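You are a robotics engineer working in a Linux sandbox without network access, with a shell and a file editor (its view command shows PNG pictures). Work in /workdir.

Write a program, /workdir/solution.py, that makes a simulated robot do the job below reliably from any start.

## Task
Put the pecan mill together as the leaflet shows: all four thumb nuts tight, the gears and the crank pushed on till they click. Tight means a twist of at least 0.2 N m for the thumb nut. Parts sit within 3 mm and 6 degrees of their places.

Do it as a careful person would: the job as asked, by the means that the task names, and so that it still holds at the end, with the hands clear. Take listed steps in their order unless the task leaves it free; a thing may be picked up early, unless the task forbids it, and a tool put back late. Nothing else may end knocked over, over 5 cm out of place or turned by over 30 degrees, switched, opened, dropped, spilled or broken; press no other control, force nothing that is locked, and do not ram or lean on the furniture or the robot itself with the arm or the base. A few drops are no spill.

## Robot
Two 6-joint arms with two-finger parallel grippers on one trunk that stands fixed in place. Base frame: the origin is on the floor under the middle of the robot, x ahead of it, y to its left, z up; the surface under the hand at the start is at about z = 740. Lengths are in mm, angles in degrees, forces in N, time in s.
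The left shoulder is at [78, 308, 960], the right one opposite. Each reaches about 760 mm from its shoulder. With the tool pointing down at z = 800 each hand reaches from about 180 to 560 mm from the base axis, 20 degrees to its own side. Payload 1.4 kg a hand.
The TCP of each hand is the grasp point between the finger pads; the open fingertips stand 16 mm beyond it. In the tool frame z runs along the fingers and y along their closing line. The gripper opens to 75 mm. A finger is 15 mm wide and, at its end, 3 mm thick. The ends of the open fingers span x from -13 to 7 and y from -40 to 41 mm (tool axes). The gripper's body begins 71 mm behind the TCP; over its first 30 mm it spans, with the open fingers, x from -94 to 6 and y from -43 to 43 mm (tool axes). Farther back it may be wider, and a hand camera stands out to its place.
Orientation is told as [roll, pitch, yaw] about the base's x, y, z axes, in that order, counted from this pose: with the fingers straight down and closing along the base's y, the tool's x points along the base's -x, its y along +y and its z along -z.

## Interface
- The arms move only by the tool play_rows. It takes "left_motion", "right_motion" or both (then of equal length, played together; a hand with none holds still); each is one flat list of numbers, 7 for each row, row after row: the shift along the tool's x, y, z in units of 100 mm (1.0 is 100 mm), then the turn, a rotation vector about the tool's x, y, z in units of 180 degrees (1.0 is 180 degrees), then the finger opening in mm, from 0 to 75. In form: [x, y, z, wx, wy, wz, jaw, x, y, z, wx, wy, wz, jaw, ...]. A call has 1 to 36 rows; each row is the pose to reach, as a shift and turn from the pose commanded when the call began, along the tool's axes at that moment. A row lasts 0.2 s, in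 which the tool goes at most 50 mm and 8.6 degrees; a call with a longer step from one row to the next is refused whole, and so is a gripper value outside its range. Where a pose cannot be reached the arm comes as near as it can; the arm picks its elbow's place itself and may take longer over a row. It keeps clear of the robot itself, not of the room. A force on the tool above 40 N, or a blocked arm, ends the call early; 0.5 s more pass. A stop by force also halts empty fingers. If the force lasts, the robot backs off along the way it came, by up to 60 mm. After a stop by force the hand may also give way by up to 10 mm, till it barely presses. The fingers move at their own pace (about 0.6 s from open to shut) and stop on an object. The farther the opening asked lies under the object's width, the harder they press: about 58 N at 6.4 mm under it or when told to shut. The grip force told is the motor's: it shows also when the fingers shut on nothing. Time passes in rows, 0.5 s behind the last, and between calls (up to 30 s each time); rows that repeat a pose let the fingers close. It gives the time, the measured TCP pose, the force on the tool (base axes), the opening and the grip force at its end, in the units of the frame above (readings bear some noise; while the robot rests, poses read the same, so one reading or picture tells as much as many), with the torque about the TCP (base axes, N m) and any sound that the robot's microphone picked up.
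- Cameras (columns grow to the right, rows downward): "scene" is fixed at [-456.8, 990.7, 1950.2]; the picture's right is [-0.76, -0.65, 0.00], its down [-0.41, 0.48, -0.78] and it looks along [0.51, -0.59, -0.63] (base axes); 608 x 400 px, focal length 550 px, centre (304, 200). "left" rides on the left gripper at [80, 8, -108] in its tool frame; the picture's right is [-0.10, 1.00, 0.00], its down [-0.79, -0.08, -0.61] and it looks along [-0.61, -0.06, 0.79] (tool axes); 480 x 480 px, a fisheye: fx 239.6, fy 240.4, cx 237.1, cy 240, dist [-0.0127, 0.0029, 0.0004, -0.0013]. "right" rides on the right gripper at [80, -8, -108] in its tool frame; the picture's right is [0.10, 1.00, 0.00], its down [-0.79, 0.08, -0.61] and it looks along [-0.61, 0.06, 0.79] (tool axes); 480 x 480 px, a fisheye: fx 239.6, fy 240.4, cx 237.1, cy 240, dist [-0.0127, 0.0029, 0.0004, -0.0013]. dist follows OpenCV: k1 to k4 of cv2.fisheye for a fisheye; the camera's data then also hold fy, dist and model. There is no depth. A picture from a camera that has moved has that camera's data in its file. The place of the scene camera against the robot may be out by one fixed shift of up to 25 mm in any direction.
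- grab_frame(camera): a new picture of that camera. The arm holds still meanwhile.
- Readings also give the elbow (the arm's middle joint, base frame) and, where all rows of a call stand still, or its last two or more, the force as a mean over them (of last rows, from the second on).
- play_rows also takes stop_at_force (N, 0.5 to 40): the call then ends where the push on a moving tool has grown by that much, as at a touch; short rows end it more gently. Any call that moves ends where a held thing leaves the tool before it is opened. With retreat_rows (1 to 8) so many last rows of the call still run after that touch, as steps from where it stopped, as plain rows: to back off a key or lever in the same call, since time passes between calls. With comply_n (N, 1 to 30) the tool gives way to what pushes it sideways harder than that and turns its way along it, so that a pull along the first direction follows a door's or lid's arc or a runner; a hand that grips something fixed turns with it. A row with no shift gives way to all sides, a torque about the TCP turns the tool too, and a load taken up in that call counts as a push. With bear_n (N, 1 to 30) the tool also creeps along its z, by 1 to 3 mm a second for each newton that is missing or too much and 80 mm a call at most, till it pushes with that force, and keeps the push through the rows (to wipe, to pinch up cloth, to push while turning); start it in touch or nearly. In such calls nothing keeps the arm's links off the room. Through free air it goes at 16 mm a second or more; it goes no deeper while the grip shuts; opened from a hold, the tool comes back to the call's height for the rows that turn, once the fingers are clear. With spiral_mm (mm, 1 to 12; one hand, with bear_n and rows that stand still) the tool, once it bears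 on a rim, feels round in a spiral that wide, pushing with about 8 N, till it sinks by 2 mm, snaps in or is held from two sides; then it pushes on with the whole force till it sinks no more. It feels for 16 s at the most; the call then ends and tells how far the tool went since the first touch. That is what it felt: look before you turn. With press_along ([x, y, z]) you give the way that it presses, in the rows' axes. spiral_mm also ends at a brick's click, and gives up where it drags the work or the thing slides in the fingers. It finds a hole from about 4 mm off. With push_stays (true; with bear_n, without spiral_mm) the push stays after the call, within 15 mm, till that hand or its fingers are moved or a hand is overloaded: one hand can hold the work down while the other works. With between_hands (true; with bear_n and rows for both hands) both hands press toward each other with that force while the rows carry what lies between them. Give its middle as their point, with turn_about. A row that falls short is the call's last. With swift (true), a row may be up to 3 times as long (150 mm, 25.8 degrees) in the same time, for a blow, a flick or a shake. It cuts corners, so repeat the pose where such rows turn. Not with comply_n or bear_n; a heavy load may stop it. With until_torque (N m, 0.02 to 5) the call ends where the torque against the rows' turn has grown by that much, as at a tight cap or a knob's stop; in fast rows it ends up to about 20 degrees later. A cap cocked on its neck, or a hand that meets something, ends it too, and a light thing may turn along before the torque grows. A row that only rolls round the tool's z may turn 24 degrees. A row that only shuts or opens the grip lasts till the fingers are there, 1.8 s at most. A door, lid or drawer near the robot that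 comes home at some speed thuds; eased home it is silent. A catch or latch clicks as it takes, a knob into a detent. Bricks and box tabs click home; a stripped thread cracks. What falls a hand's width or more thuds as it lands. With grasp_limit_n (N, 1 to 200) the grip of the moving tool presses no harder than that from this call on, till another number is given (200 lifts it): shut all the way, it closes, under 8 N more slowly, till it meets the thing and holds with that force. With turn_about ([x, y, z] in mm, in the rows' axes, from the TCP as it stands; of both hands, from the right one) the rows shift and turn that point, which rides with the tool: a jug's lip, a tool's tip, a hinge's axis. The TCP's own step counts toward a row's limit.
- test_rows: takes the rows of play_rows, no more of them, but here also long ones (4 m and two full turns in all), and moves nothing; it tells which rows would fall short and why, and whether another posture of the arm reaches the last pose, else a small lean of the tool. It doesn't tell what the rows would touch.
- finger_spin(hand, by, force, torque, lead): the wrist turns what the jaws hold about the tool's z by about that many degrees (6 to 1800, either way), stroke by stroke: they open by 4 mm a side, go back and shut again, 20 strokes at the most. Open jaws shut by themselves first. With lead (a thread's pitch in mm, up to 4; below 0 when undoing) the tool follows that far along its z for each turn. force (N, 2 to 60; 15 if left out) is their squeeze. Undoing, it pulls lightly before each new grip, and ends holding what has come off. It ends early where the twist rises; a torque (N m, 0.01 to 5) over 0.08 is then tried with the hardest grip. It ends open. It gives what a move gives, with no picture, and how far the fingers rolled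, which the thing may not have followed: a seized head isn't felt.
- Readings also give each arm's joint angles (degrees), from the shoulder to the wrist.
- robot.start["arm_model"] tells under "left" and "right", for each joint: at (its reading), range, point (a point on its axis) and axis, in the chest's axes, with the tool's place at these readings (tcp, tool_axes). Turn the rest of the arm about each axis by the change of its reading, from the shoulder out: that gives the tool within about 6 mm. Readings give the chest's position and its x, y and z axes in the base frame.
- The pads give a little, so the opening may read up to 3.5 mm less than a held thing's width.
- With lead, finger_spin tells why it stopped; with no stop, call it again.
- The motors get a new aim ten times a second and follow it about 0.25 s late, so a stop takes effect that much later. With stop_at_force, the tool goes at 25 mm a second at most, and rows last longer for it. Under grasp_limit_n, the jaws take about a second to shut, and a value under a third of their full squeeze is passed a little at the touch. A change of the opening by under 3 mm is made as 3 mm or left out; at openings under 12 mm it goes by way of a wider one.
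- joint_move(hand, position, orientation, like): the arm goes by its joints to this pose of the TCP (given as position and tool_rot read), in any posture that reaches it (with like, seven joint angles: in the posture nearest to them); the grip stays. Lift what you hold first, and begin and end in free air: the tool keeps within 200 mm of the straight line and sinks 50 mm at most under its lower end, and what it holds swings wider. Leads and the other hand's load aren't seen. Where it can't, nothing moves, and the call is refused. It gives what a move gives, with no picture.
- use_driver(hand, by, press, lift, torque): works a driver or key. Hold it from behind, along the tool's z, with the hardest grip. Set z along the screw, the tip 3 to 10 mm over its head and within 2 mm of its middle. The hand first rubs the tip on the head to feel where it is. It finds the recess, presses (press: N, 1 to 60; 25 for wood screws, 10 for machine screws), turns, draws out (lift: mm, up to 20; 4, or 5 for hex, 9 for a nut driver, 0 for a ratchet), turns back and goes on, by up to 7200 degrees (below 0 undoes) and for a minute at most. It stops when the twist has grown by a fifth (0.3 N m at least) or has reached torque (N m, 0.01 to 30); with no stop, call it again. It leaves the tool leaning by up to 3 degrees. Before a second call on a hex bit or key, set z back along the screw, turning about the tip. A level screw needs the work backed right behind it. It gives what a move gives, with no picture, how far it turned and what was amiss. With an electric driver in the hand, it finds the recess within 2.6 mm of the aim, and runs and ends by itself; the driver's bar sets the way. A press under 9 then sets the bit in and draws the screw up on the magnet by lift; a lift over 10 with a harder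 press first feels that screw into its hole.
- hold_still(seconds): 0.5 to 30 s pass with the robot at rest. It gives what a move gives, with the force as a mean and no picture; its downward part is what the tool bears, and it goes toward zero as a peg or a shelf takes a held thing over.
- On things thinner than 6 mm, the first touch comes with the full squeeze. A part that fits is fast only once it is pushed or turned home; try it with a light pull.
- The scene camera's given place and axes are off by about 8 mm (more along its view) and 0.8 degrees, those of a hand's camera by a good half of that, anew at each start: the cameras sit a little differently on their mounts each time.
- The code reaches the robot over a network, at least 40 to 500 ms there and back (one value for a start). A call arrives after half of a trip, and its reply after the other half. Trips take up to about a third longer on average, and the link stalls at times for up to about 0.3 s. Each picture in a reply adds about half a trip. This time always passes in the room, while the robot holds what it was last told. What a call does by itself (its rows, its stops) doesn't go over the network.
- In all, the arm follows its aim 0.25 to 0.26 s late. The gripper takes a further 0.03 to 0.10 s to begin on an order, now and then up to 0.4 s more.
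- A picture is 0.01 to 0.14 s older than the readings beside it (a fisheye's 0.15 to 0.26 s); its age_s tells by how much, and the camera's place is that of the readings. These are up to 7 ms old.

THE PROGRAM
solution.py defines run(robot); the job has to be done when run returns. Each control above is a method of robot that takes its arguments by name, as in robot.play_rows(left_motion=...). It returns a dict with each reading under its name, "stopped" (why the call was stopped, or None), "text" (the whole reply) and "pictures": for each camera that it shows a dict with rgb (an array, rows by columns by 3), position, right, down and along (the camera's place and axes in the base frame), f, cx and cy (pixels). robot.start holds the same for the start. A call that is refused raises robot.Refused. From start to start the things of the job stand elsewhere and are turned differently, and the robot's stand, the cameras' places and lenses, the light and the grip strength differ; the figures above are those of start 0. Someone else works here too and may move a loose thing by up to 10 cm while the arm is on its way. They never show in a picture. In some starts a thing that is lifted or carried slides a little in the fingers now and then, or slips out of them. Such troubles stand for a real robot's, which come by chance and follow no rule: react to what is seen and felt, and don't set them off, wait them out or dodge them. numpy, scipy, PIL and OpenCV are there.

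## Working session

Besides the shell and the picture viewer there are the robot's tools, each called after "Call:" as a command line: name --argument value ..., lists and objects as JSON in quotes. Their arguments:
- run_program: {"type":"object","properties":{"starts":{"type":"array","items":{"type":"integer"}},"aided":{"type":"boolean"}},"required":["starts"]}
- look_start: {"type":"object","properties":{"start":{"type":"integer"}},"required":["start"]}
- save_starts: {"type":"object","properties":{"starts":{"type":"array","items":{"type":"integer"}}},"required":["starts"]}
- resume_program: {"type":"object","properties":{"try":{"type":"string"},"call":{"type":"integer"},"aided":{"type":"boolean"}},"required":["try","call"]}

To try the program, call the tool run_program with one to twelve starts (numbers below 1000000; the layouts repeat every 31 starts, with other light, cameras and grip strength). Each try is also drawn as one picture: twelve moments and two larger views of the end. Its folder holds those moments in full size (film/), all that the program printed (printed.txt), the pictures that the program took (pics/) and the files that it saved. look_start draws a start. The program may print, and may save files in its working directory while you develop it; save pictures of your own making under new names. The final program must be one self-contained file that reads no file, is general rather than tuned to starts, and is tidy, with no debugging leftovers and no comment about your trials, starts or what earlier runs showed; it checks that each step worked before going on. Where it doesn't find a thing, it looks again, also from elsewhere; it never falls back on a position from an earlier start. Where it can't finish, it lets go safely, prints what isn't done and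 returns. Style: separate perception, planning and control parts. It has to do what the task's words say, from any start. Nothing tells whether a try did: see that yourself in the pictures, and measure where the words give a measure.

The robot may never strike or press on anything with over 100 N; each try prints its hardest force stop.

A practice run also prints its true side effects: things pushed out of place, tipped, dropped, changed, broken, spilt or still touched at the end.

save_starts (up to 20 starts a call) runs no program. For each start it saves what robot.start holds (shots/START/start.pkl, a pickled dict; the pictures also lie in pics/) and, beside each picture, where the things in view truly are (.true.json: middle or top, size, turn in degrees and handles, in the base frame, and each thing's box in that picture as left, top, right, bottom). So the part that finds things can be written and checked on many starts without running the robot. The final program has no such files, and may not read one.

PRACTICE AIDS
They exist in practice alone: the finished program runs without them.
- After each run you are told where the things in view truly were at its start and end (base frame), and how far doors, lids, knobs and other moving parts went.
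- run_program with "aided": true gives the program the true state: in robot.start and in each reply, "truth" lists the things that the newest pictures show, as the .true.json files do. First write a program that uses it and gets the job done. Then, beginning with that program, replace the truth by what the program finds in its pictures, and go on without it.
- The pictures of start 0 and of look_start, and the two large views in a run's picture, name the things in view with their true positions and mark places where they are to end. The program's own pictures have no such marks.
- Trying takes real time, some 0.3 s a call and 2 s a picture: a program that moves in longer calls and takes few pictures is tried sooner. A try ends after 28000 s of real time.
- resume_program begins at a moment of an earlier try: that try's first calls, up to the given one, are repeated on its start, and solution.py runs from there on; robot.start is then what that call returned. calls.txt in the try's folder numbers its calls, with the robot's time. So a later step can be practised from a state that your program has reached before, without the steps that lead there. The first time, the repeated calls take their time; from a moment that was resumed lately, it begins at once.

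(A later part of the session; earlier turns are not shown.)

```bash
cd /workdir; cat src/64_handling*; cat dev/pics.py dev/st.py dev/ed.py
```

```text
# ---------------------------------------------------------------- control: picking up, laying down, handing over

EMPTY = 0.6  # fingers that shut farther hold nothing
SURE = 0.78  # the match at which a part counts as seen where it is expected


def has_hold(hand, width):
    return max(EMPTY, width - 5.5) < hand.width < width + 3.5


def check_hold(hand, view):
    """Measures how a part sits in the fingers. True if it has slid in them; trouble if there is no telling how."""
    hold = hand.hold
    if hand.width < EMPTY:
        raise Trouble(f"the {hold.kind.name} is no longer in the {hand.name} hand")
    tool, match, slid = sight_held(view, hold.kind, hold.taken, hold.doubt, [0.75, *hold.matches][-1])
    log("  held", round(match, 2), "SLID" * slid, pose_step(inv(hold.taken) @ tool), "w", hand.width)  #D
    if slid or match < 0.5: note(view, f"held {match:.2f}", (hold.kind.shape, inv(tool @ hand.arm.mount), [view.hand]))  #D
    hold.matches.append(match)
    unlike = match < max(0.24, 0.55 * max(hold.matches)) * 0.75 ** hold.part.put_back
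    may_lean = slid and hold.kind.small and len(hold.matches) > 1 and hold.part.put_back < 3
    hold.lost = unlike or may_lean or not has_hold(hand, hold.grip.width)
    if hold.lost:
        raise Trouble(f"the {hold.kind.name} sits askew in the {hand.name} hand")
    hold.grip = hold.grip._replace(tool=tool)
    if slid:
        hold.taken, hold.doubt = tool, 2.0
    return slid


def close_in(shop, pick, doubt, sure, screens=()):
    """Brings the open fingers up to a part, looking twice on the way. Gives the pose at which they are to shut."""
    hand, part, planned = shop.hand(pick.arm), pick.part, pick.part.place
    relative = inv(planned) @ pick.place @ pick.grip.tool
    approach, things = -55 * (planned @ relative)[:3, 2], shop.bench.things(part) + list(screens)
    shop.go(hand, shift(*approach) @ planned @ relative, pick.jaw)
    for last in (False, True):
        view = hand.look()
        seen, match = sight_part(view, part.kind, part.place, things, doubt + shop.calibration.doubt(view, part.place))
        log("  see", part.kind.name, round(match, 2), pose_step(inv(part.place) @ seen))  #D
        if match < (0.8 * sure if last else sure):
            raise PartAstray(part)
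        part.place = grounded(part.kind, seen)
        if part in shop.bench.loose and gap(planned, seen)[0] > 12:
            raise Trouble(f"the {part.kind.name} lies a little elsewhere")
        if not last:
            hand.glide(shift(*0.27 * approach) @ seen @ relative, pace=8)
    return seen @ relative


def venture(shop, pick):
    """Closes in on a lying part and notes the attempt. A poorer match will do for one that has been looked for again."""
    part, sure = pick.part, SURE * 0.85 ** min(pick.part.strikes, 2)
    part.tried.append(pick.place @ pick.grip.tool)
    return close_in(shop, pick, part.doubt, sure)


def feel_down(shop, pick, tool, relative):
    """Lowers the open fingers round a small part till they touch it or the bench, and gives the pose at which they are to shut.

    A picture tells in which direction the part lies, and the touch how far off. The touch may shift the part.
    """
    hand, kind, place, jaw = shop.hand(pick.arm), pick.part.kind, tool @ inv(relative), pick.grip.width + 10
    room, ray = headroom(kind, tool @ inv(pick.grip.tool), tool, jaw), unit((place - hand.tool @ hand.arm.mount)[:3, 3])
    if room is None:
        return tool
    hand.arrive(shift(z=8 - room) @ tool, -4 * Z, 1.5)
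    hand.glide(shift(z=-5 - room) @ tool, pace=1.5, force=-1.2 * Z, jaw=jaw)
    higher = (hand.tool - tool)[2, 3] + room + 0.5
    log("  touch", room, round(higher, 1), (hand.tool - tool)[:2, 3], ray)  #D
    place = shift(*higher * ray[:2] * ray[2] / (ray[2] ** 2 + 0.12), higher) @ place
    hand.glide(shift(z=7) @ hand.tool, pace=3)
    seen, match = sight_part(hand.look(), kind, place, shop.bench.things(pick.part), bench_doubt(place, 4, 0.4, 2, 1))
    log("  see again", round(match, 2), (seen - place)[:3, 3])  #D
    tool = (seen if match > 0.7 else place) @ relative
    hand.arrive(tool, -5 * Z, 1.2)
    return tool


def seize(hand, pick, tool):
    """Shuts the fingers on a part if they have come round it. Gives by how much they miss their pose."""
    if gap(hand.tool, tool)[0] > 2.5:
        hand.glide(tool, pace=3)
    if gap(hand.tool, tool)[0] > 2.5 and not pick.part.kind.small:
        hand.arrive(tool, 8 * tool[:3, 2], 1.5)
    if np.all(abs(pose_step(inv(tool) @ hand.tool)[:3]) < (5, 7, 9)):
        there = hand.tool
        hand.grip(0)
        for _ in range(2):
            if hand.width > pick.grip.width + 3.5:  # the fingertips have met something wider beyond the spot
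                log("  too wide", hand.width, pose_step(inv(tool) @ there))  #D
                hand.grip(pick.jaw)
                hand.glide(there @ shift(z=-4), pace=2)
                there, tool = hand.tool, tool @ shift(z=-2)
                hand.grip(0)
        log("  shut", pose_step(inv(tool) @ there), "w", hand.width)  #D
        if has_hold(hand, pick.grip.width):
            return pose_step(inv(tool) @ there)
    log("  missed", pose_step(inv(tool) @ hand.tool))  #D
    hand.grip(pick.jaw)
    hand.withdraw(55)
    raise Trouble(f"the fingers have missed the {pick.part.kind.name}")


def take(shop, pick):
    """Picks a part up from the bench."""
    log("take", pick.part.kind.name, pick.part.place[:3, 3].round(), pick.arm.side, "cost", round(pick.cost, 1), "jaw", pick.jaw, "z", (pick.place @ pick.grip.tool)[:3, 2])  #D
    hand, part = shop.call(pick.arm), pick.part
    relative = inv(part.place) @ pick.place @ pick.grip.tool
    tool = venture(shop, pick)
    if part.kind.small:
        tool = feel_down(shop, pick, tool, relative)
    hand.hold = Hold(hand.arm, part, pick.grip, seize(hand, pick, tool))
    shop.bench.loose.remove(part)
    shop.bench.handled.add(part.kind)
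    hand.glide(shift(z=40) @ hand.arm.tool(hand.goal), pace=6)
    check_hold(hand, hand.look())
    part.tried.pop()
    return hand


def let_go(hand, slack=SEAT_SLACK + 2):
    """Opens the fingers where they are, without a jerk."""
    width, hand.hold = max(hand.hold.grip.width, hand.width), None
    hand.relax()
    hand.grip(min(OPEN, width + slack))


def lay_down(shop, hand, place):
    log("lay", hand.hold.kind.name, place[:3, 3].round())  #D
    hold = hand.hold
    shop.go(hand, shift(z=40) @ place @ hold.grip.tool)
    if check_hold(hand, hand.look()):
        raise Trouble(f"the {hold.kind.name} has slid in the fingers")
    hand.glide(shift(z=4) @ place @ hold.grip.tool)
    hand.glide(shift(z=-1) @ place @ hold.grip.tool, pace=1.5, force=-1.2 * Z)
    log("  down", pose_step(inv(place) @ hand.tool @ inv(hold.grip.tool)))  #D
    let_go(hand, PICK_SLACK)
    hold.part.place = place
    shop.bench.loose.append(hold.part)
    hand.withdraw(55)


def hand_over(shop, giver, put):
    log("hand over", giver.hold.kind.name, "to grip", put.taker.grip.width)  #D
    shop.go(giver, put.place @ giver.hold.grip.tool)
    if check_hold(giver, giver.look()):
        raise Trouble(f"the {giver.hold.kind.name} has slid in the fingers")
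    taker, offered = shop.other(giver), Part(giver.hold.kind, giver.tool @ inv(giver.hold.grip.tool))
    pick = put.taker._replace(part=offered, place=offered.place @ inv(put.place) @ put.taker.place)
    tool = close_in(shop, pick, spread(3, 3, 3, 2, 2, 2), 0.55, [(hand_shape(round(giver.width)), giver.tool)])
    taker.hold = Hold(taker.arm, giver.hold.part, pick.grip, seize(taker, pick, tool))
    taker.hold.doubt = 2.0
    taker.relax()
    let_go(giver, 8)
    giver.withdraw()
    shop.park(giver)
    check_hold(taker, taker.look())


def holder(shop):
    return next((hand for hand in shop.hands if hand.hold), None)


def set_aside(shop, hand, mill, kept_free):
    """Lays a held part down where it is out of the way."""
    put = plan_aside(shop.arms, shop.bench, [hand.hold], mill, kept_free, -1.0)
    if not put.hold:
        raise Trouble(f"there is no room for the {hand.hold.kind.name}")
    lay_down(shop, hand, put.place)


def put_back(shop, hand):
    """Lays a part down by touch, however it sits in the fingers: where it was if that can be. Then it is looked for."""
    hold, bench = hand.hold, shop.bench
    log("put back", hold.kind.name)  #D
    hold.grip, hold.lost = hold.meant, True
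    homes = hold.part.place @ hold.kind.turns
    strains = bench_strains(hand.arm, [hold.grip], homes, bench.obstacles(), least=-3.0)[0]
    home = homes[strains.argmin()]
    if strains.min() == np.inf or not has_hold(hand, hold.grip.width):
        put = plan_aside(shop.arms, bench, [hold], bench.mill, footprint((LANE, bench.mill)), -3.0)
        if not put.hold and strains.min() == np.inf:
            raise Trouble(f"there is no room for the {hold.kind.name}")
        home = put.place if put.hold else home
    shop.go(hand, shift(z=45) @ home @ hold.grip.tool)
    for height in range(36, -10, -9):
        hand.glide(tool := shift(z=height) @ home @ hold.grip.tool, pace=3)
        if (hand.tool - tool)[2, 3] > 8:
            break
    let_go(hand, PICK_SLACK + 6)
    hand.withdraw(55)
    shop.search([home[:3, 3]])
    for part in bench.loose:
        if part.kind is hold.kind:
            part.put_back = hold.part.put_back + 1


def move_aside(shop, part, mill, kept_free):
    """Moves a loose part out of the way, if a hand can. The mill is to stand at a place."""
    for clutter in (shop.bench.clutter, []):
        holds = any_picks(shop.arms, part, shop.bench.obstacles(part) + clutter)
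        put = plan_aside(shop.arms, shop.bench, holds, mill, kept_free) if holds else NO_PUT
        if put.hold:
            set_aside(shop, take(shop, put.hold), mill, kept_free)
            return True
    return False


def regrasp(shop, hand, seat):
    bench = shop.bench
    bench.spurned.append((hand.arm, hand.hold.meant))
    onward = onward_costs(shop.arms, seat, bench)
    for clutter in (bench.clutter, []):
        put = plan_regrasp(shop.arms, bench, [hand.hold], onward, bench.obstacles() + clutter, -1.0)
        if put.hold:
            return hand_over(shop, hand, put) if put.taker else lay_down(shop, hand, put.place)
    raise Trouble(f"the {seat.kind.name} cannot be taken anew")


def rake_in(shop, part):
    """Draws a part that no hand can take over the bench, with shut fingers on its top. False if that cannot be either."""
    rake = plan_rake(shop.arms, shop.bench, part)
    if rake:
        log("rake", part.kind.name, part.place[:3, 3].round(), rake.arm.side, round(rake.cost, 1), rake.step, "z", rake.tool[:3, 2])  #D
        hand, grip = shop.call(rake.arm), Grip(inv(part.place) @ shift(z=RAKE_HOVER) @ rake.tool, 0, 0)
        above = venture(shop, Pick(0, rake.arm, grip, part, part.place, 0))
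        hand.arrive(above, -6 * Z, 2)
        hand.glide(shift(z=-RAKE_HOVER - 8) @ above, pace=1.5, force=-1.2 * Z)
        tool = shift(z=(hand.tool - above)[2, 3]) @ above
        log("  rake down", round((hand.tool - above)[2, 3] + RAKE_HOVER, 1))  #D
        hand.lean(tool, -2.2 * Z)
        hand.glide(shift(*rake.step) @ tool, pace=2, force=-2.2 * Z + unit(rake.step))
        log("  raked", (hand.tool - tool)[:3, 3])  #D
        hand.glide(shift(*rake.step + 30 * Z) @ tool)
        hand.withdraw(30)
        shop.bench.loose.remove(part)
        shop.search([part.place[:3, 3] + 0.7 * rake.step])
    return bool(rake)


def make_way(shop, seat):
    """Does something about a part that no hand can bring to its seat."""
    bench = shop.bench
    parts = [part for part in bench.loose if part.kind is seat.kind]
    if seat_costs(shop.arms, seat, bench.mill, bench.obstacles(*bench.loose))[:, seat.kind.handy | (seat.kind is CRANK)].min() == np.inf:
        raise OutOfReach(f"no hand reaches the {seat.kind.name}'s place")
    blocker = find_blocker(shop.arms, bench, seat)
    near = [(Shape([barrel(110, (0, 1))]), upright(part.place)) for part in parts]
    kept_free = np.any([footprint(thing) for thing in near + [(LANE, bench.mill)]], axis=0)
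    part = parts[shop.chance.integers(len(parts))]
    if blocker and move_aside(shop, blocker, bench.mill, kept_free):
        return
    if any_picks(shop.arms, part, bench.obstacles(part)):
        raise OutOfReach(f"no hand can bring the {seat.kind.name} to its place")
    if part.strikes > 3 and part in hemmed_in(shop.arms, bench):
        part.tried.clear()
        raise OutOfReach(f"the mill keeps the hands from the {seat.kind.name}")
    if not rake_in(shop, part):
        part.tried.append(part.place)
        raise PartAstray(part)


def fetch(shop, seat):
    """Gets a part into a hand with a grip that can seat it. Gives the hand, and the part's place in the mill's axes."""
    bench, regrasps = shop.bench, 0
    for _ in range(12):
        hand = holder(shop)
        if hand and hand.hold.kind is not seat.kind:
            set_aside(shop, hand, bench.mill, footprint((LANE, bench.mill)))
        elif hand:
            stop = best_stop(hand.hold, seat, bench)
            if stop is not None:
                return hand, stop
            if (regrasps := regrasps + 1) > 3:
                break
            regrasp(shop, hand, seat)
        elif not any(part.kind is seat.kind for part in bench.loose):
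            shop.search([])
            if not any(part.kind is seat.kind for part in bench.loose):
                raise Trouble(f"the {seat.kind.name} is not to be found")
        elif pick := plan_fetch(shop.arms, bench, seat):
            take(shop, pick)
        else:
            make_way(shop, seat)
    raise OutOfReach(f"no good grip on the {seat.kind.name} is to be had")
exec(open('/workdir/dev/st.py').read())
import json,re
from PIL import Image
def pics_of(run):
    t=[float(l.split()[1]) for l in open(f'runs/{run}/calls.txt') if l[0].isdigit() and 'grab_frame' in l]
    fs=sorted(glob.glob(f'runs/{run}/pics/*.png'),key=lambda f:int(os.path.basename(f).split('_')[0]))
    fs=[f for f in fs if not os.path.basename(f).startswith('000')]
    assert len(fs)==len(t),(len(fs),len(t))
    return [(a,f) for a,f in zip(t,fs) if 'scene' not in f]
def view_of(shop,f,width):
    p=json.load(open(f[:-4]+'.json')); p['rgb']=np.array(Image.open(f).convert('RGB'))
    return View(p,shop.hands['right' in f].arm,width)
def views_until(shop,run,t,n,width=4): return [view_of(shop,f,width) for a,f in pics_of(run) if a<t+1.2][-n:]
def view_at(shop,run,t,width): return views_until(shop,run,t,1,width)[0]
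def state_at(run,t):
    k=[int(l.split()[2]) for l in open(f'runs/{run}/log.txt') if ' STEP ' in l and float(l.split()[0])<=t][-1]
    return state(run,max(k,1))
# load a dev state offline:  shop=state('033_start96',2)
import sys,glob,types,os
os.chdir('/workdir')
M=types.ModuleType('solution'); sys.modules['solution']=M
src='\n'.join(open(f).read() for f in sorted(glob.glob('/workdir/src/*.py')))+open('/workdir/dev/w.py').read()
exec(compile(src,'sol','exec'),globals())
def log(*a,**k): print(*[_f(x) for x in a])
def note(*a): pass
print=_print
def state(run,k): return _load(None,glob.glob(f'/workdir/runs/{run}*/state{k:02d}.z')[0])[0]
import glob
def ed(old,new,count=1):
    hits=[f for f in glob.glob('/workdir/src/*.py')+['/workdir/dev/w.py'] if old in open(f).read()]
    assert len(hits)==1,(old[:60],hits)
    s=open(hits[0]).read(); assert count==0 or s.count(old)==count,(old[:60],s.count(old))
    open(hits[0],'w').write(s.replace(old,new))
def fn(name,new,indent=''):
    """replace a whole def/class by name"""
    import re
    pat=re.compile(r'^'+indent+r'(def|class) '+name+r'\b.*?(?=^\s*\n(?:\s*\n)*(?:'+(r' {0,%d}'%len(indent))+r')\S|\Z)',re.S|re.M)
    hits=[f for f in glob.glob('/workdir/src/*.py') if pat.search(open(f).read())]
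    assert len(hits)==1,(name,hits)
    s=open(hits[0]).read(); assert len(pat.findall(s))==1,name
    open(hits[0],'w').write(pat.sub(lambda m:new.strip('\n')+'\n' if new.strip() else '',s))
```

```bash
cd /workdir; cat src/66_fitting* src/70_job*
```

```text
# ---------------------------------------------------------------- control: work on the mill

DRAG_FORCE, DRAG_RADIUS = 9.0, 0.075  # the frame's friction on the bench (N), and how far from its middle that acts (m)
DRAG_GIVE = 6.0  # mm by which the arm and the grip give way in a drag


def grasp_mill(shop, hand, tool, jaw):
    """Shuts a hand on the mill at a pose in its axes. Gives the mill's place as that hand sees it."""
    shop.go(hand, shop.bench.mill @ tool @ shift(z=-50), jaw)
    planned = shop.bench.mill
    mill = shop.look_at_mill(hand, hand.look())
    if gap(planned, mill)[0] > 15:
        raise Trouble("the mill stands a little elsewhere")
    hand.glide(mill @ tool, pace=3)
    hand.grip(0)
    if hand.width < EMPTY:
        raise Trouble("the fingers have missed the mill")
    return mill


def drag(shop, way):
    """Slides the frame along a way, or along as much of it as one grip allows. False if no grip allows any."""
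    bench = shop.bench
    arm, grip, count = plan_drag(shop.arms, bench, way, bench.clutter)
    if not arm:
        arm, grip, count = plan_drag(shop.arms, bench, way, [])
    if not arm:
        return False
    log("drag", arm.side, grip.width, count, len(way), "to", way[count - 1][:2, 3].round(), round(yaw_of(way[count - 1])))  #D
    hand = shop.call(arm)
    held = inv(upright(grasp_mill(shop, hand, grip.tool, grip.width + 18))) @ hand.tool
    places = [blend(a, b, share) for a, b in zip(way, way[1:count]) for share in (0.5, 1)]
    far, wide = gap(*places[-2:])
    beyond, extra = blend(*places[-2:], 1 + DRAG_GIVE / (far + 1.3 * wide + 0.5)), np.zeros(3)
    places += [beyond] * 5
    try:
        for here, there in zip([way[0]] + places, places):
            if here is not there:
                step, angle = (there - here)[:3, 3] / 1000, np.radians(wrap(yaw_of(there) - yaw_of(here)))
                rate = np.hypot(np.linalg.norm(step), DRAG_RADIUS * angle) + 1e-6
                force = DRAG_FORCE * step / rate
                torque = DRAG_FORCE * DRAG_RADIUS ** 2 * angle / rate + np.cross(-there[:3, :3] @ held[:3, 3] / 1000, force)[2]
            pull = force + np.r_[extra[:2], 6.0]
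            hand.lean(there @ held, pull, (torque + extra[2]) * Z + np.cross(-0.025 * Z, pull))
            rise = (hand.tool - there @ held)[2, 3]
            miss = np.r_[(there @ held - hand.tool)[:2, 3], wrap(yaw_of(there) - yaw_of(hand.tool @ inv(held)))]
            extra = np.clip(0.95 * extra + miss * (0.15, 0.15, 0.06) * (2 if there is beyond else 1), (-12, -12, -1.2), (12, 12, 1.2))
            log("  drag", miss, round(rise, 1), extra, hand.read("force"), hand.width, true_mill_now(shop))  #D
            if np.linalg.norm(miss[:2]) > 60:
                raise Trouble("the mill does not follow the hand")
            if rise > 10:  # it begins to tip
                hand.lean(shift(z=-rise) @ shift(*-0.1 * rise * force) @ hand.tool, np.zeros(3))
                break
            if there is beyond and np.linalg.norm(miss * (1, 1, 1.3)) < 3.5:
                break
    finally:
        bench.mill = upright(hand.tool @ inv(held))
        hand.release(grip.width + 18)
    bench.mill = upright(shop.look_at_mill(hand, hand.look(), 8, 3))
    return True


def stand_mill(shop):
    """Stands the frame where the hands reach all its seats, and clears the room round it."""
    bench, goal, drags = shop.bench, None, 0
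    for _ in range(12):
        if holder(shop):
            set_aside(shop, holder(shop), bench.mill, footprint((LANE, bench.mill)))
        drags *= goal is not None
        shove = plan_shove(shop.arms, bench, goal, drags)
        if not shove:
            raise Trouble("there is no place for the mill within reach")
        goal = shove.way[-1]
        log("shove", goal[:2, 3].round(), round(yaw_of(goal)), len(shove.way), [p.kind.name for p in shove.in_the_way])  #D
        for part in dict.fromkeys(shove.in_the_way + stranded(shop.arms, bench, goal, bench.loose)):
            if not move_aside(shop, part, goal, shove.kept_free) and part in shove.in_the_way:
                bench.fixed.append(part)
        if any(part in bench.fixed for part in shove.in_the_way):
            goal = None
        elif sum(gap(bench.mill, goal)) < 0.1:
            return
        elif (drags := drags + 1) > 5 or not drag(shop, shove.way):
            bench.shunned.append(goal)
            goal = None
    raise Trouble("the mill does not come to its place")


HOPS = (0, 3, -3, 6, 0, -6)  # mm toward the camera, which tells a held part's distance the least


class Insertion:
    """A held part on its way into a seat."""

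    def __init__(self, hand, seat, mill, stop):
        self.hand, self.seat, self.grip = hand, seat, hand.hold.grip.tool
        self.goal, self.out, self.probes = mill @ stop, mill[:3, :3] @ seat.out, 0
        self.across = unit(np.cross(self.out, (self.goal @ self.grip @ hand.arm.mount - self.goal)[:3, 3] + 0.1 * X))

    @property
    def short(self):
        return self.out @ (self.hand.tool @ inv(self.grip) - self.goal)[:3, 3]

    def move_to(self, short):
        self.hand.glide(shift(*short * self.out) @ self.goal @ self.grip, pace=2.5)

    def probe(self, hop, short):
        """Hops aside and feels round in a spiral, pressing lightly and twisting to and fro. True if the part sinks."""
        step, shares = hop * np.cross(self.across, self.out), np.linspace(0, 1, 27)[1:]
        place = shift(*step + short * self.out) @ self.goal
        if self.probes:
            self.hand.glide(shift(*4 * self.out) @ self.hand.tool, shift(*4 * self.out) @ place @ self.grip, pace=2)
        places = [pose(place[:3, 3] + 4.5 * r * turn(self.out, angle) @ self.across,
                       turn(self.out, self.seat.twist * r * np.sin(np.radians(1.7 * angle))) @ place[:3, :3])
                  for r, angle in zip(np.sqrt(shares) * np.minimum(1, 13 * (1 - shares)), 810 * shares + 110 * self.probes)]
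        self.hand.follow(self.hand.arm.joints(np.array(places) @ self.grip), -min(1.7 + 0.4 * self.probes, 3) * self.out)
        self.probes += 1
        log("  probe", hop, round(self.short, 1), self.goal[:3, :3].T @ (self.hand.tool @ inv(self.grip) - shift(*short * self.out) @ self.goal)[:3, 3])  #D
        if self.short < short - 3:
            self.goal = shift(*step) @ self.goal
        return self.short < short - 3

    def feel_in(self):
        """Lets the part in along its way, feeling round wherever it catches. True if it gets there."""
        for _ in range(30):
            aim = max(self.short - 8, -3)
            self.move_to(aim)
            short = self.short
            log("  in", round(aim, 1), round(short, 1), self.goal[:3, :3].T @ (self.hand.tool @ inv(self.grip) - shift(*short * self.out) @ self.goal)[:3, 3])  #D
            if short > max(aim + 4, 2):
                for hop in HOPS[:max(10 - self.probes, 0)]:
                    if self.probe(hop, short):
                        break
                    if self.seat.kind is not NUT and self.is_in():
                        return True
                else:
                    break
            elif aim == -3:
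                break
        return self.is_in()

    def is_in(self):
        """A picture tells the depth too roughly to show that a part has gone onto a stud or a shaft."""
        return self.short < self.seat.play and (self.seat not in NUT_SEATS + PRESS_SEATS or self.is_captive())

    def is_captive(self):
        """True if the part stays where it is when it is pushed lightly to all sides."""
        here, sides = self.hand.tool, np.array([self.across, np.cross(self.across, self.out)])
        ends = []
        for side in (sides[0], -sides[0], sides[1], -sides[1]):
            self.hand.glide(shift(*8 * side) @ here, pace=3)
            ends.append((self.hand.tool - here)[:3, 3] @ side)
        forth, back = np.reshape(ends, (2, 2)).T
        log("  captive", forth, back, round(self.short, 1))  #D
        self.hand.glide(shift(*(forth - back) / 2 @ sides) @ here, pace=3)
        return max(forth + back) < (7 if self.seat.kind is NUT else 9)

    def draw_out(self):
        """Draws the part back out with a light pull. False if it sticks."""
        while (short := self.short) < self.seat.lead - 4:
            with suppress(Trouble):
                self.move_to(min(short + 10, self.seat.lead + 3))
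            log("  out", round(self.short, 1))  #D
            if self.short < short + 2:
                return False
        return True


def take_aim(shop, hand):
    """Measures the held part and the mill in one picture, and gives the mill's place."""
    view = hand.look()
    if check_hold(hand, view):
        raise Trouble(f"the {hand.hold.kind.name} has slid in the fingers")
    return shop.look_at_mill(hand, view)


def look_from_aside(shop, hand, mill):
    """Lets the other hand measure a held part against the mill. A hand's own camera tells its distance and lean but roughly."""
    hold, helper, bench = hand.hold, shop.other(hand), shop.bench
    place, fingers = hand.tool @ inv(hold.grip.tool), (hand_shape(round(hand.width)), hand.tool)
    spot = apply(place, hold.kind.shape.centre)
    choices = shop.vantages(helper, spot, CLOSE, bench.things())
    rays = spot - (helper.arm.tool(choices) @ helper.arm.mount)[:, :3, 3]
    merits = abs(unit(rays) @ hand.tool[:3, 1]) - np.linalg.norm(rays, axis=1) / 600
    for joints in choices[np.argsort(-merits)[:30:10]]:
        with suppress(NoWay, Stopped):
            shop.go(helper, joints, SLIM)
            view = helper.look()
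            there, mill_match = sight_mill(view, bench, shop.calibration, [(hold.kind.shape, place), fingers])
            tool, match = sight_grip(view, hold.kind, hold.grip.tool, there @ inv(mill) @ hand.tool, fingers[0], bench.things())
            log("  aside", round(merits.max(), 2), round(mill_match, 2), round(match, 2), pose_step(inv(hold.grip.tool) @ tool))  #D
            if mill_match > 0.45 and match > 0.75:
                hold.grip, hold.taken, hold.doubt = hold.grip._replace(tool=tool), tool, 0.3
                break
    shop.park(helper)


def insert(shop, hand, seat, stop):
    """Brings a held part to its stop, and gives that insertion."""
    hold, mill, mouth = hand.hold, shop.bench.mill, seat.lead * seat.out
    log("insert", seat.kind.name, hand.name, "z", (mill @ stop @ hold.grip.tool)[:3, 2])  #D

    def out_by(step):
        return mill @ shift(*step) @ stop @ hold.grip.tool

    shop.go(shop.call(hand.arm), out_by(seat.hover))
    for again in range(3):
        mill = take_aim(shop, hand)
        if again or hold.doubt > 1:
            look_from_aside(shop, hand, mill)
        hand.arrive(out_by(0.7 * mouth + 0.3 * seat.hover), 0.7 * mill[:3, :3] @ (mouth - seat.hover))
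        mill = take_aim(shop, hand)
        hand.glide(out_by(0.2 * mouth + 0.8 * seat.hover), out_by(mouth), pace=3)
        log("  mouth", apply(inv(mill) @ hand.tool @ inv(hold.grip.tool), seat.kind.shape.centre), true_seat(shop, seat, shift(*mouth) @ stop))  #D
        insertion = Insertion(hand, seat, mill, stop)
        with suppress(Trouble):
            if insertion.feel_in():
                return insertion
        if hand.width < EMPTY:
            raise PartAstray(Part(seat.kind, mill @ stop))
        if not insertion.draw_out() and insertion.short < seat.play + 3:
            return insertion
        hand.glide(out_by(seat.hover), pace=3)
    hold.lost = True
    raise Awkward(f"the {seat.kind.name} does not go in")


def look_at_seat(shop, view, seat, wanted):
    """The mill's place in a picture, and the step from a wanted place to a part that has been put in, if that shows."""
    bench = shop.bench
    mill = shop.look_at_mill(shop.hand(view.arm), view)
    seen, match = sight_part(view, seat.kind, mill @ bench.seated[seat], bench.things(seat), spread(2, 3, 3, 2, 2, 2))
    log("  confirm", seat.kind.name, round(match, 2), pose_step(inv(mill @ wanted) @ seen), true_seat(shop, seat, wanted))  #D
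    return mill, pose_step(inv(mill @ wanted) @ seen) if match > (0.72 if seat.kind is NUT else 0.6) else None


def shows_seated(shop, seat, hand=None):
    """Whether a part that has been let go shows in its seat: from where a hand is, or else from elsewhere."""
    bench, left = shop.bench, shop.bench.seated[seat]
    limits = (4, 4, 4, 5, 5) if seat.kind is NUT else (5, 5, 9, 90, 90)

    def sits(view):
        for stop in [seat.place, left] if seat.kind is CRANK else [left]:  # a crank swings down
            bench.seated[seat] = stop
            with suppress(MillAstray):
                offset = look_at_seat(shop, view, seat, stop)[1]
                if offset is not None and (seat is BOX_START or np.all(abs(offset[:5]) < limits)):
                    return True
        return False

    return bool(hand and sits(hand.look())) or any(map(sits, shop.gaze_near((bench.mill @ left)[:3, 3], 5)))


def confirm(shop, seat, hand=None):
    """Makes sure that a part which has been felt to go into its seat has stayed there."""
    if not shows_seated(shop, seat, hand):
        stop = shop.bench.seated.pop(seat)
        shop.search([(shop.bench.mill @ stop)[:3, 3]])
        if seat.kind not in shop.lacking():
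            raise Trouble(f"the {seat.kind.name} has not stayed in its place")
        print(f"The {seat.kind.name} has been felt to go in; no picture shows it there, and none elsewhere.")
        log("UNSEEN", seat.kind.name)  #D
        shop.bench.seated[seat] = stop


def put_in(shop, seat):
    """Fetches a part, brings it into its seat and lets it go there."""
    if seat in shop.bench.seated:
        return confirm(shop, seat)
    hand, stop = fetch(shop, seat)
    shop.link.heard = ""
    insertion = insert(shop, hand, seat, stop)
    if seat in PRESS_SEATS:
        press_home(shop, insertion)
        stop = shift(*-3 * seat.out) @ stop
    shop.bench.seated[seat], shop.bench.turned[seat] = stop, 0.0
    let_go(hand)
    hand.withdraw()
    confirm(shop, seat, hand)


def box_shows_home(shop, views):
    offsets = [look_at_seat(shop, view, BOX_START, BOX_SEAT.place)[1] for view in views]
    return abs(np.median([offset[1] for offset in offsets if offset is not None] or [np.inf])) < 2


def slide_box_home(shop):
    """Pushes the catch box all the way in with both fingertips, steering it to the middle."""
    bench = shop.bench
    if BOX_START not in bench.seated:
        put_in(shop, BOX_START)
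    costs = onward_costs(shop.arms, BOX_PUSH, bench, BOX_START)
    if costs.min() == np.inf:
        raise OutOfReach("no hand reaches the catch box's front")
    side, k = np.unravel_index(costs.argmin(), costs.shape)
    hand, push = shop.call(shop.arms[side]), BOX_PUSH.kind.grips[k]
    log("push", hand.name, (bench.mill @ push.tool)[:3, 2], round(costs.min(), 1))  #D
    shop.go(hand, bench.mill @ shift(*BOX_PUSH.hover) @ BOX_SEAT.place @ push.tool, push.width + SEAT_SLACK)
    mill, offset = look_at_seat(shop, hand.look(), BOX_START, BOX_SEAT.place)
    if offset is None:
        offset = pose_step(inv(BOX_SEAT.place) @ bench.seated[BOX_START])
    way = [mill @ shift(share * offset[0], y) @ BOX_SEAT.place @ push.tool for share, y in ((1, offset[1]), (0, -6), (0, 2))]
    hand.glide(*way, pace=3)
    hand.lean(way[-1], 4.5 * mill[:3, 1])
    left = -(inv(mill) @ hand.tool @ inv(push.tool) - BOX_SEAT.place)[1, 3]
    if push.width < 0 and left < -12:  # the shut fingers have slid off the knob, onto the box's front
        left += KNOB_OUT
    if left > -7:
        bench.seated[BOX_START] = shift(y=-max(left, 0)) @ BOX_SEAT.place
    hand.withdraw(35)
    log("  pushed", round(left, 1))  #D
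    if not (-7 < left < 2.5 or box_shows_home(shop, [hand.look()])
            or box_shows_home(shop, shop.gaze_near((mill @ BOX_SEAT.place)[:3, 3] - 45 * mill[:3, 1], 4, CLOSE))):
        bench.spurned.append((hand.arm, push))
        raise Awkward("the catch box does not slide home")
    bench.seated[BOX_SEAT] = bench.seated.pop(BOX_START)


def press_against(shop, insertion, brace):
    """Pushes a part on, harder and harder, while the other hand holds the mill at a pose in its axes, if one is given."""
    hand, helper, out = insertion.hand, shop.other(insertion.hand), insertion.out
    try:
        if brace is not None:
            grasp_mill(shop, helper, brace, BRACE_JAW)
        steady = helper.tool
        for again in range(2):
            if again:
                insertion.probe(0, insertion.short)
            home = shift(*-3 * out) @ hand.tool
            for force in range(8, 18 if brace is None else 36, 4):
                if brace is not None and force % 8 == 0:
                    helper.lean(steady, bracing(-(force + 2) * out))
                hand.lean(home, -force * out)
                log("  press", force, brace is not None, (hand.tool - home)[:3, 3], hand.read("force"), (helper.tool - steady)[:3, 3], shop.link.heard)  #D
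                if shop.link.clicked:
                    return
            hand.relax()
            helper.relax()
    finally:
        hand.relax()
        if helper.jaw in (0, BRACE_JAW) and brace is not None:
            helper.release(BRACE_JAW)


def press_home(shop, insertion):
    """Pushes a held gear or crank on till it clicks, while the other hand steadies the mill by its hopper."""
    hand, helper, failure = insertion.hand, shop.other(insertion.hand), OutOfReach
    hand.relax()
    choices = plan_braces(helper.arm, shop.bench.mill, hand.arm, hand.tool)
    log("  braces", len(choices), "short", round(insertion.short, 1), shop.link.heard)  #D
    for brace in choices[:5:2] + [None]:
        if not shop.link.clicked and failure is OutOfReach:
            with suppress(Trouble):
                press_against(shop, insertion, brace)
                failure = OutOfReach if brace is None else Awkward
    if not shop.link.clicked:
        with suppress(Trouble):
            shop.park(helper)
        if insertion.draw_out():
            hand.hold.lost = True
            raise failure(f"the {hand.hold.kind.name} does not click")
        print(f"The {hand.hold.kind.name} holds against a pull, but no click has been heard.")


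NUT_PITCH, NUT_RISE, TIGHT = 1.1, 7.0, 0.3  # mm a turn; mm from the thread's start to the plate; N m
LIGHT_JAW = 23.5  # holds a nut lightly enough to slip on it when it is snug


class Strokes:
    """Clockwise strokes on a nut, through some of a sweep's poses."""

    def __init__(self, hand, seat, mill, sweep, turned):
        self.hand, self.axis, self.tools, self.at, self.turned = hand, mill @ seat.place, mill @ sweep.tools, sweep.entry, turned
        self.deeper = 0.0  # mm by which the fingers reach beyond their poses

    @property
    def height(self):
        """How far the nut has yet to come down, by the count of its turns."""
        return max(0.0, NUT_RISE - NUT_PITCH * self.turned)

    def make(self, first, last, jaw, anew=True):
        """Goes back with open fingers, if anew, and then forth. Gives the twist at the end, or None if the fingers have slipped off."""
        tools = shift(z=self.height) @ self.tools @ shift(z=self.deeper)
        way, low = [self.hand.arm.joints(shift(z=-dip) @ tools) for dip in (0, 3 * (jaw == LIGHT_JAW))]
        back = [self.at, *np.linspace(self.at, first, abs(self.at - first) + 1, dtype=int)] * anew
        shut, forth = [first] * anew * (1 if jaw else 3), [*range(first + 1, last + 1), last]
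        try:
            self.hand.follow([*way[back + shut], *low[forth]], jaw=[SWEEP_JAW] * len(back) + [jaw] * len(shut + forth))
        except Stopped:
            self.at = int(abs(way - self.hand.joints).max(axis=1).argmin())
            return None
        self.at, self.turned = last, self.turned + (jaw < SWEEP_JAW) * (last - first) * SWEEP_STEP / 360
        return self.hand.twist(self.axis)

    def run_down(self):
        """Turns the nut with a light grip till it is snug. Fingers that catch only its rim reach deeper."""
        idle = self.make(0, len(self.tools) - 1, SWEEP_JAW) or 0.0
        while self.turned < 8:
            twist = self.make(0, len(self.tools) - 1, LIGHT_JAW)
            log("  stroke", round(self.turned, 1), twist and round(twist - idle, 2), "w", self.hand.width)  #D
            slipped = twist is None or self.hand.width < LIGHT_JAW + 0.5
            if slipped and self.turned < 5.9 and self.deeper < 6:
                self.deeper += 2
            elif slipped or twist - idle > 0.12 and self.turned > 5:
                return

    def tighten(self):
        """Turns the nut with the hardest grip, bit by bit, till it resists enough. True if it does."""
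        firsts = range(0, len(self.tools) - 2, 2)
        idle = [self.make(first, first + 2, SWEEP_JAW, not first) or 0.0 for first in firsts]
        for _ in range(4):
            rises = []
            for first, free in zip(firsts, idle):
                twist = self.make(first, first + 2, 0, not first)
                log("  hard", first, round(self.turned, 1), twist and round(twist - free, 2), "w", self.hand.width, true_nut(DEV.shop, DEV.seat))  #D
                if twist is None or self.hand.width < 19:
                    return False
                rises.append(twist - free)
                if rises[-1] > 1.4 * TIGHT or min([0, *rises][-2:]) > TIGHT:
                    return True
        return False


def screw_down(shop, seat):
    """Runs a nut down its stud and tightens it."""
    bench = shop.bench
    if seat not in bench.seated:
        put_in(shop, seat)
    sweep = plan_sweep(shop.arms, seat, bench.mill, bench.obstacles(seat))
    if not sweep.arm:
        raise OutOfReach("no hand can turn the thumb nut")
    hand, entry = shop.call(sweep.arm), sweep.tools[sweep.entry]
    log("screw", hand.name, len(sweep.tools), "tilt", round(np.degrees(np.arccos(-entry[2, 2]))))  #D
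    DEV.shop, DEV.seat = shop, seat  #D
    shop.go(hand, bench.mill @ shift(z=SWEEP_HOVER) @ entry, SWEEP_JAW)
    mill = shop.look_at_mill(hand, hand.look())
    hand.arrive(mill @ shift(z=NUT_RISE + 13) @ entry, -8 * Z)
    mill = shop.look_at_mill(hand, hand.look())
    hand.glide(mill @ shift(z=NUT_RISE) @ entry, pace=2.5)
    strokes = Strokes(hand, seat, mill, sweep, bench.turned.get(seat, 0.0))
    try:
        strokes.run_down()
        tight = strokes.turned > 5 and strokes.tighten()
    finally:
        bench.turned[seat] = min(strokes.turned, 5.5)
        hand.relax()
        hand.grip(SWEEP_JAW)
        hand.glide(*(mill @ sweep.tools[np.linspace(strokes.at, sweep.entry, 6).round().astype(int)]),
                   mill @ shift(z=SWEEP_HOVER) @ entry, pace=8)
    bench.seated[seat] = shift(z=strokes.height) @ seat.place
    if not tight and not shows_seated(shop, seat, hand):
        raise PartAstray(Part(NUT, bench.mill @ bench.seated.pop(seat)))
    if not tight:
        raise Awkward("the thumb nut does not come tight")
# ---------------------------------------------------------------- the job

def recover(shop, troubles):
    """Brings the hands and what is known of the bench in order again after a step has gone wrong in some ways."""
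    spots, bench, trouble = [], shop.bench, troubles[-1]
    if isinstance(trouble, PartAstray):
        bench.loose = [part for part in bench.loose if part is not trouble.part]
        spots.append(trouble.part.place[:3, 3])
    for hand in shop.hands:
        if hand.hold and hand.width < EMPTY:
            spots.append(hand.tool[:3, 3])
            hand.hold = None
        if not hand.hold and abs(hand.goal - PARK).max() > 5:
            if hand.jaw == 0:
                hand.grip(hand.width + 12)
            hand.withdraw(30)
    if isinstance(trouble, MillAstray):
        ways = shop.locate_mill([]).place @ SPINS[::12]  # seated parts hide what tells its front from its back
        bench.mill = ways[gap(bench.mill, ways)[1].argmin()]
    hand = holder(shop)
    if hand and (hand.hold.lost or not has_hold(hand, hand.hold.grip.width) or len(troubles) % 3 == 0):
        put_back(shop, hand)
    elif spots and shop.lacking():
        shop.search(spots)
    if isinstance(trouble, OutOfReach) or isinstance(trouble, Awkward) and sum(isinstance(t, Awkward) for t in troubles) % 2 == 0:
        bench.shunned.append(bench.mill)
        stand_mill(shop)


def attempt(shop, step, *arguments):
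    """Does a step, and tries again when it goes wrong."""
    troubles = []
    for hand in shop.hands:
        hand.bumps.clear()
    while len(troubles) < 12:
        try:
            if troubles and shop.bench:
                recover(shop, troubles)
            return step(shop, *arguments)
        except Trouble as trouble:
            troubles.append(trouble)
            print(f"Trying again: {trouble}.")
            log("TROUBLE", trouble, trace=True)  #D
    raise troubles[-1]


def steps():
    """The job's steps in the leaflet's order, each with what it is called."""
    yield "finding the parts", Shop.survey
    yield "standing the frame within reach", stand_mill
    for seat in LEAFLET:
        yield f"putting the {seat.kind.name} in", put_in, BOX_START if seat is BOX_SEAT else seat
        if seat is BOX_SEAT:
            yield "sliding the catch box home", slide_box_home
        if seat in NUT_SEATS:
            yield "tightening the thumb nut", screw_down, seat


def clear_away(shop):
    """Lays down what is still held, and takes the hands out of the way."""
    if holder(shop):
        put_back(shop, holder(shop))
    for hand in shop.hands:
        shop.park(hand)


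def run(robot):
    shop, left = Shop(robot), list(steps())
    shop, left = dev_begin(robot, shop, left)  #D
    try:
        while left:
            dev_step(shop, left)  #D
            if dev_attempt(shop, left): continue  #D
            attempt(shop, *left[0][1:])
            left.pop(0)
    except Trouble as trouble:
        print(f"Giving up: {trouble}. Not done: {'; '.join(step[0] for step in left)}.")
    try:
        attempt(shop, clear_away)
    except Trouble as trouble:
        print(f"The hands are not clear: {trouble}.")
    if not left:
        print("The mill is put together.")
    dev_end(shop)  #D
```

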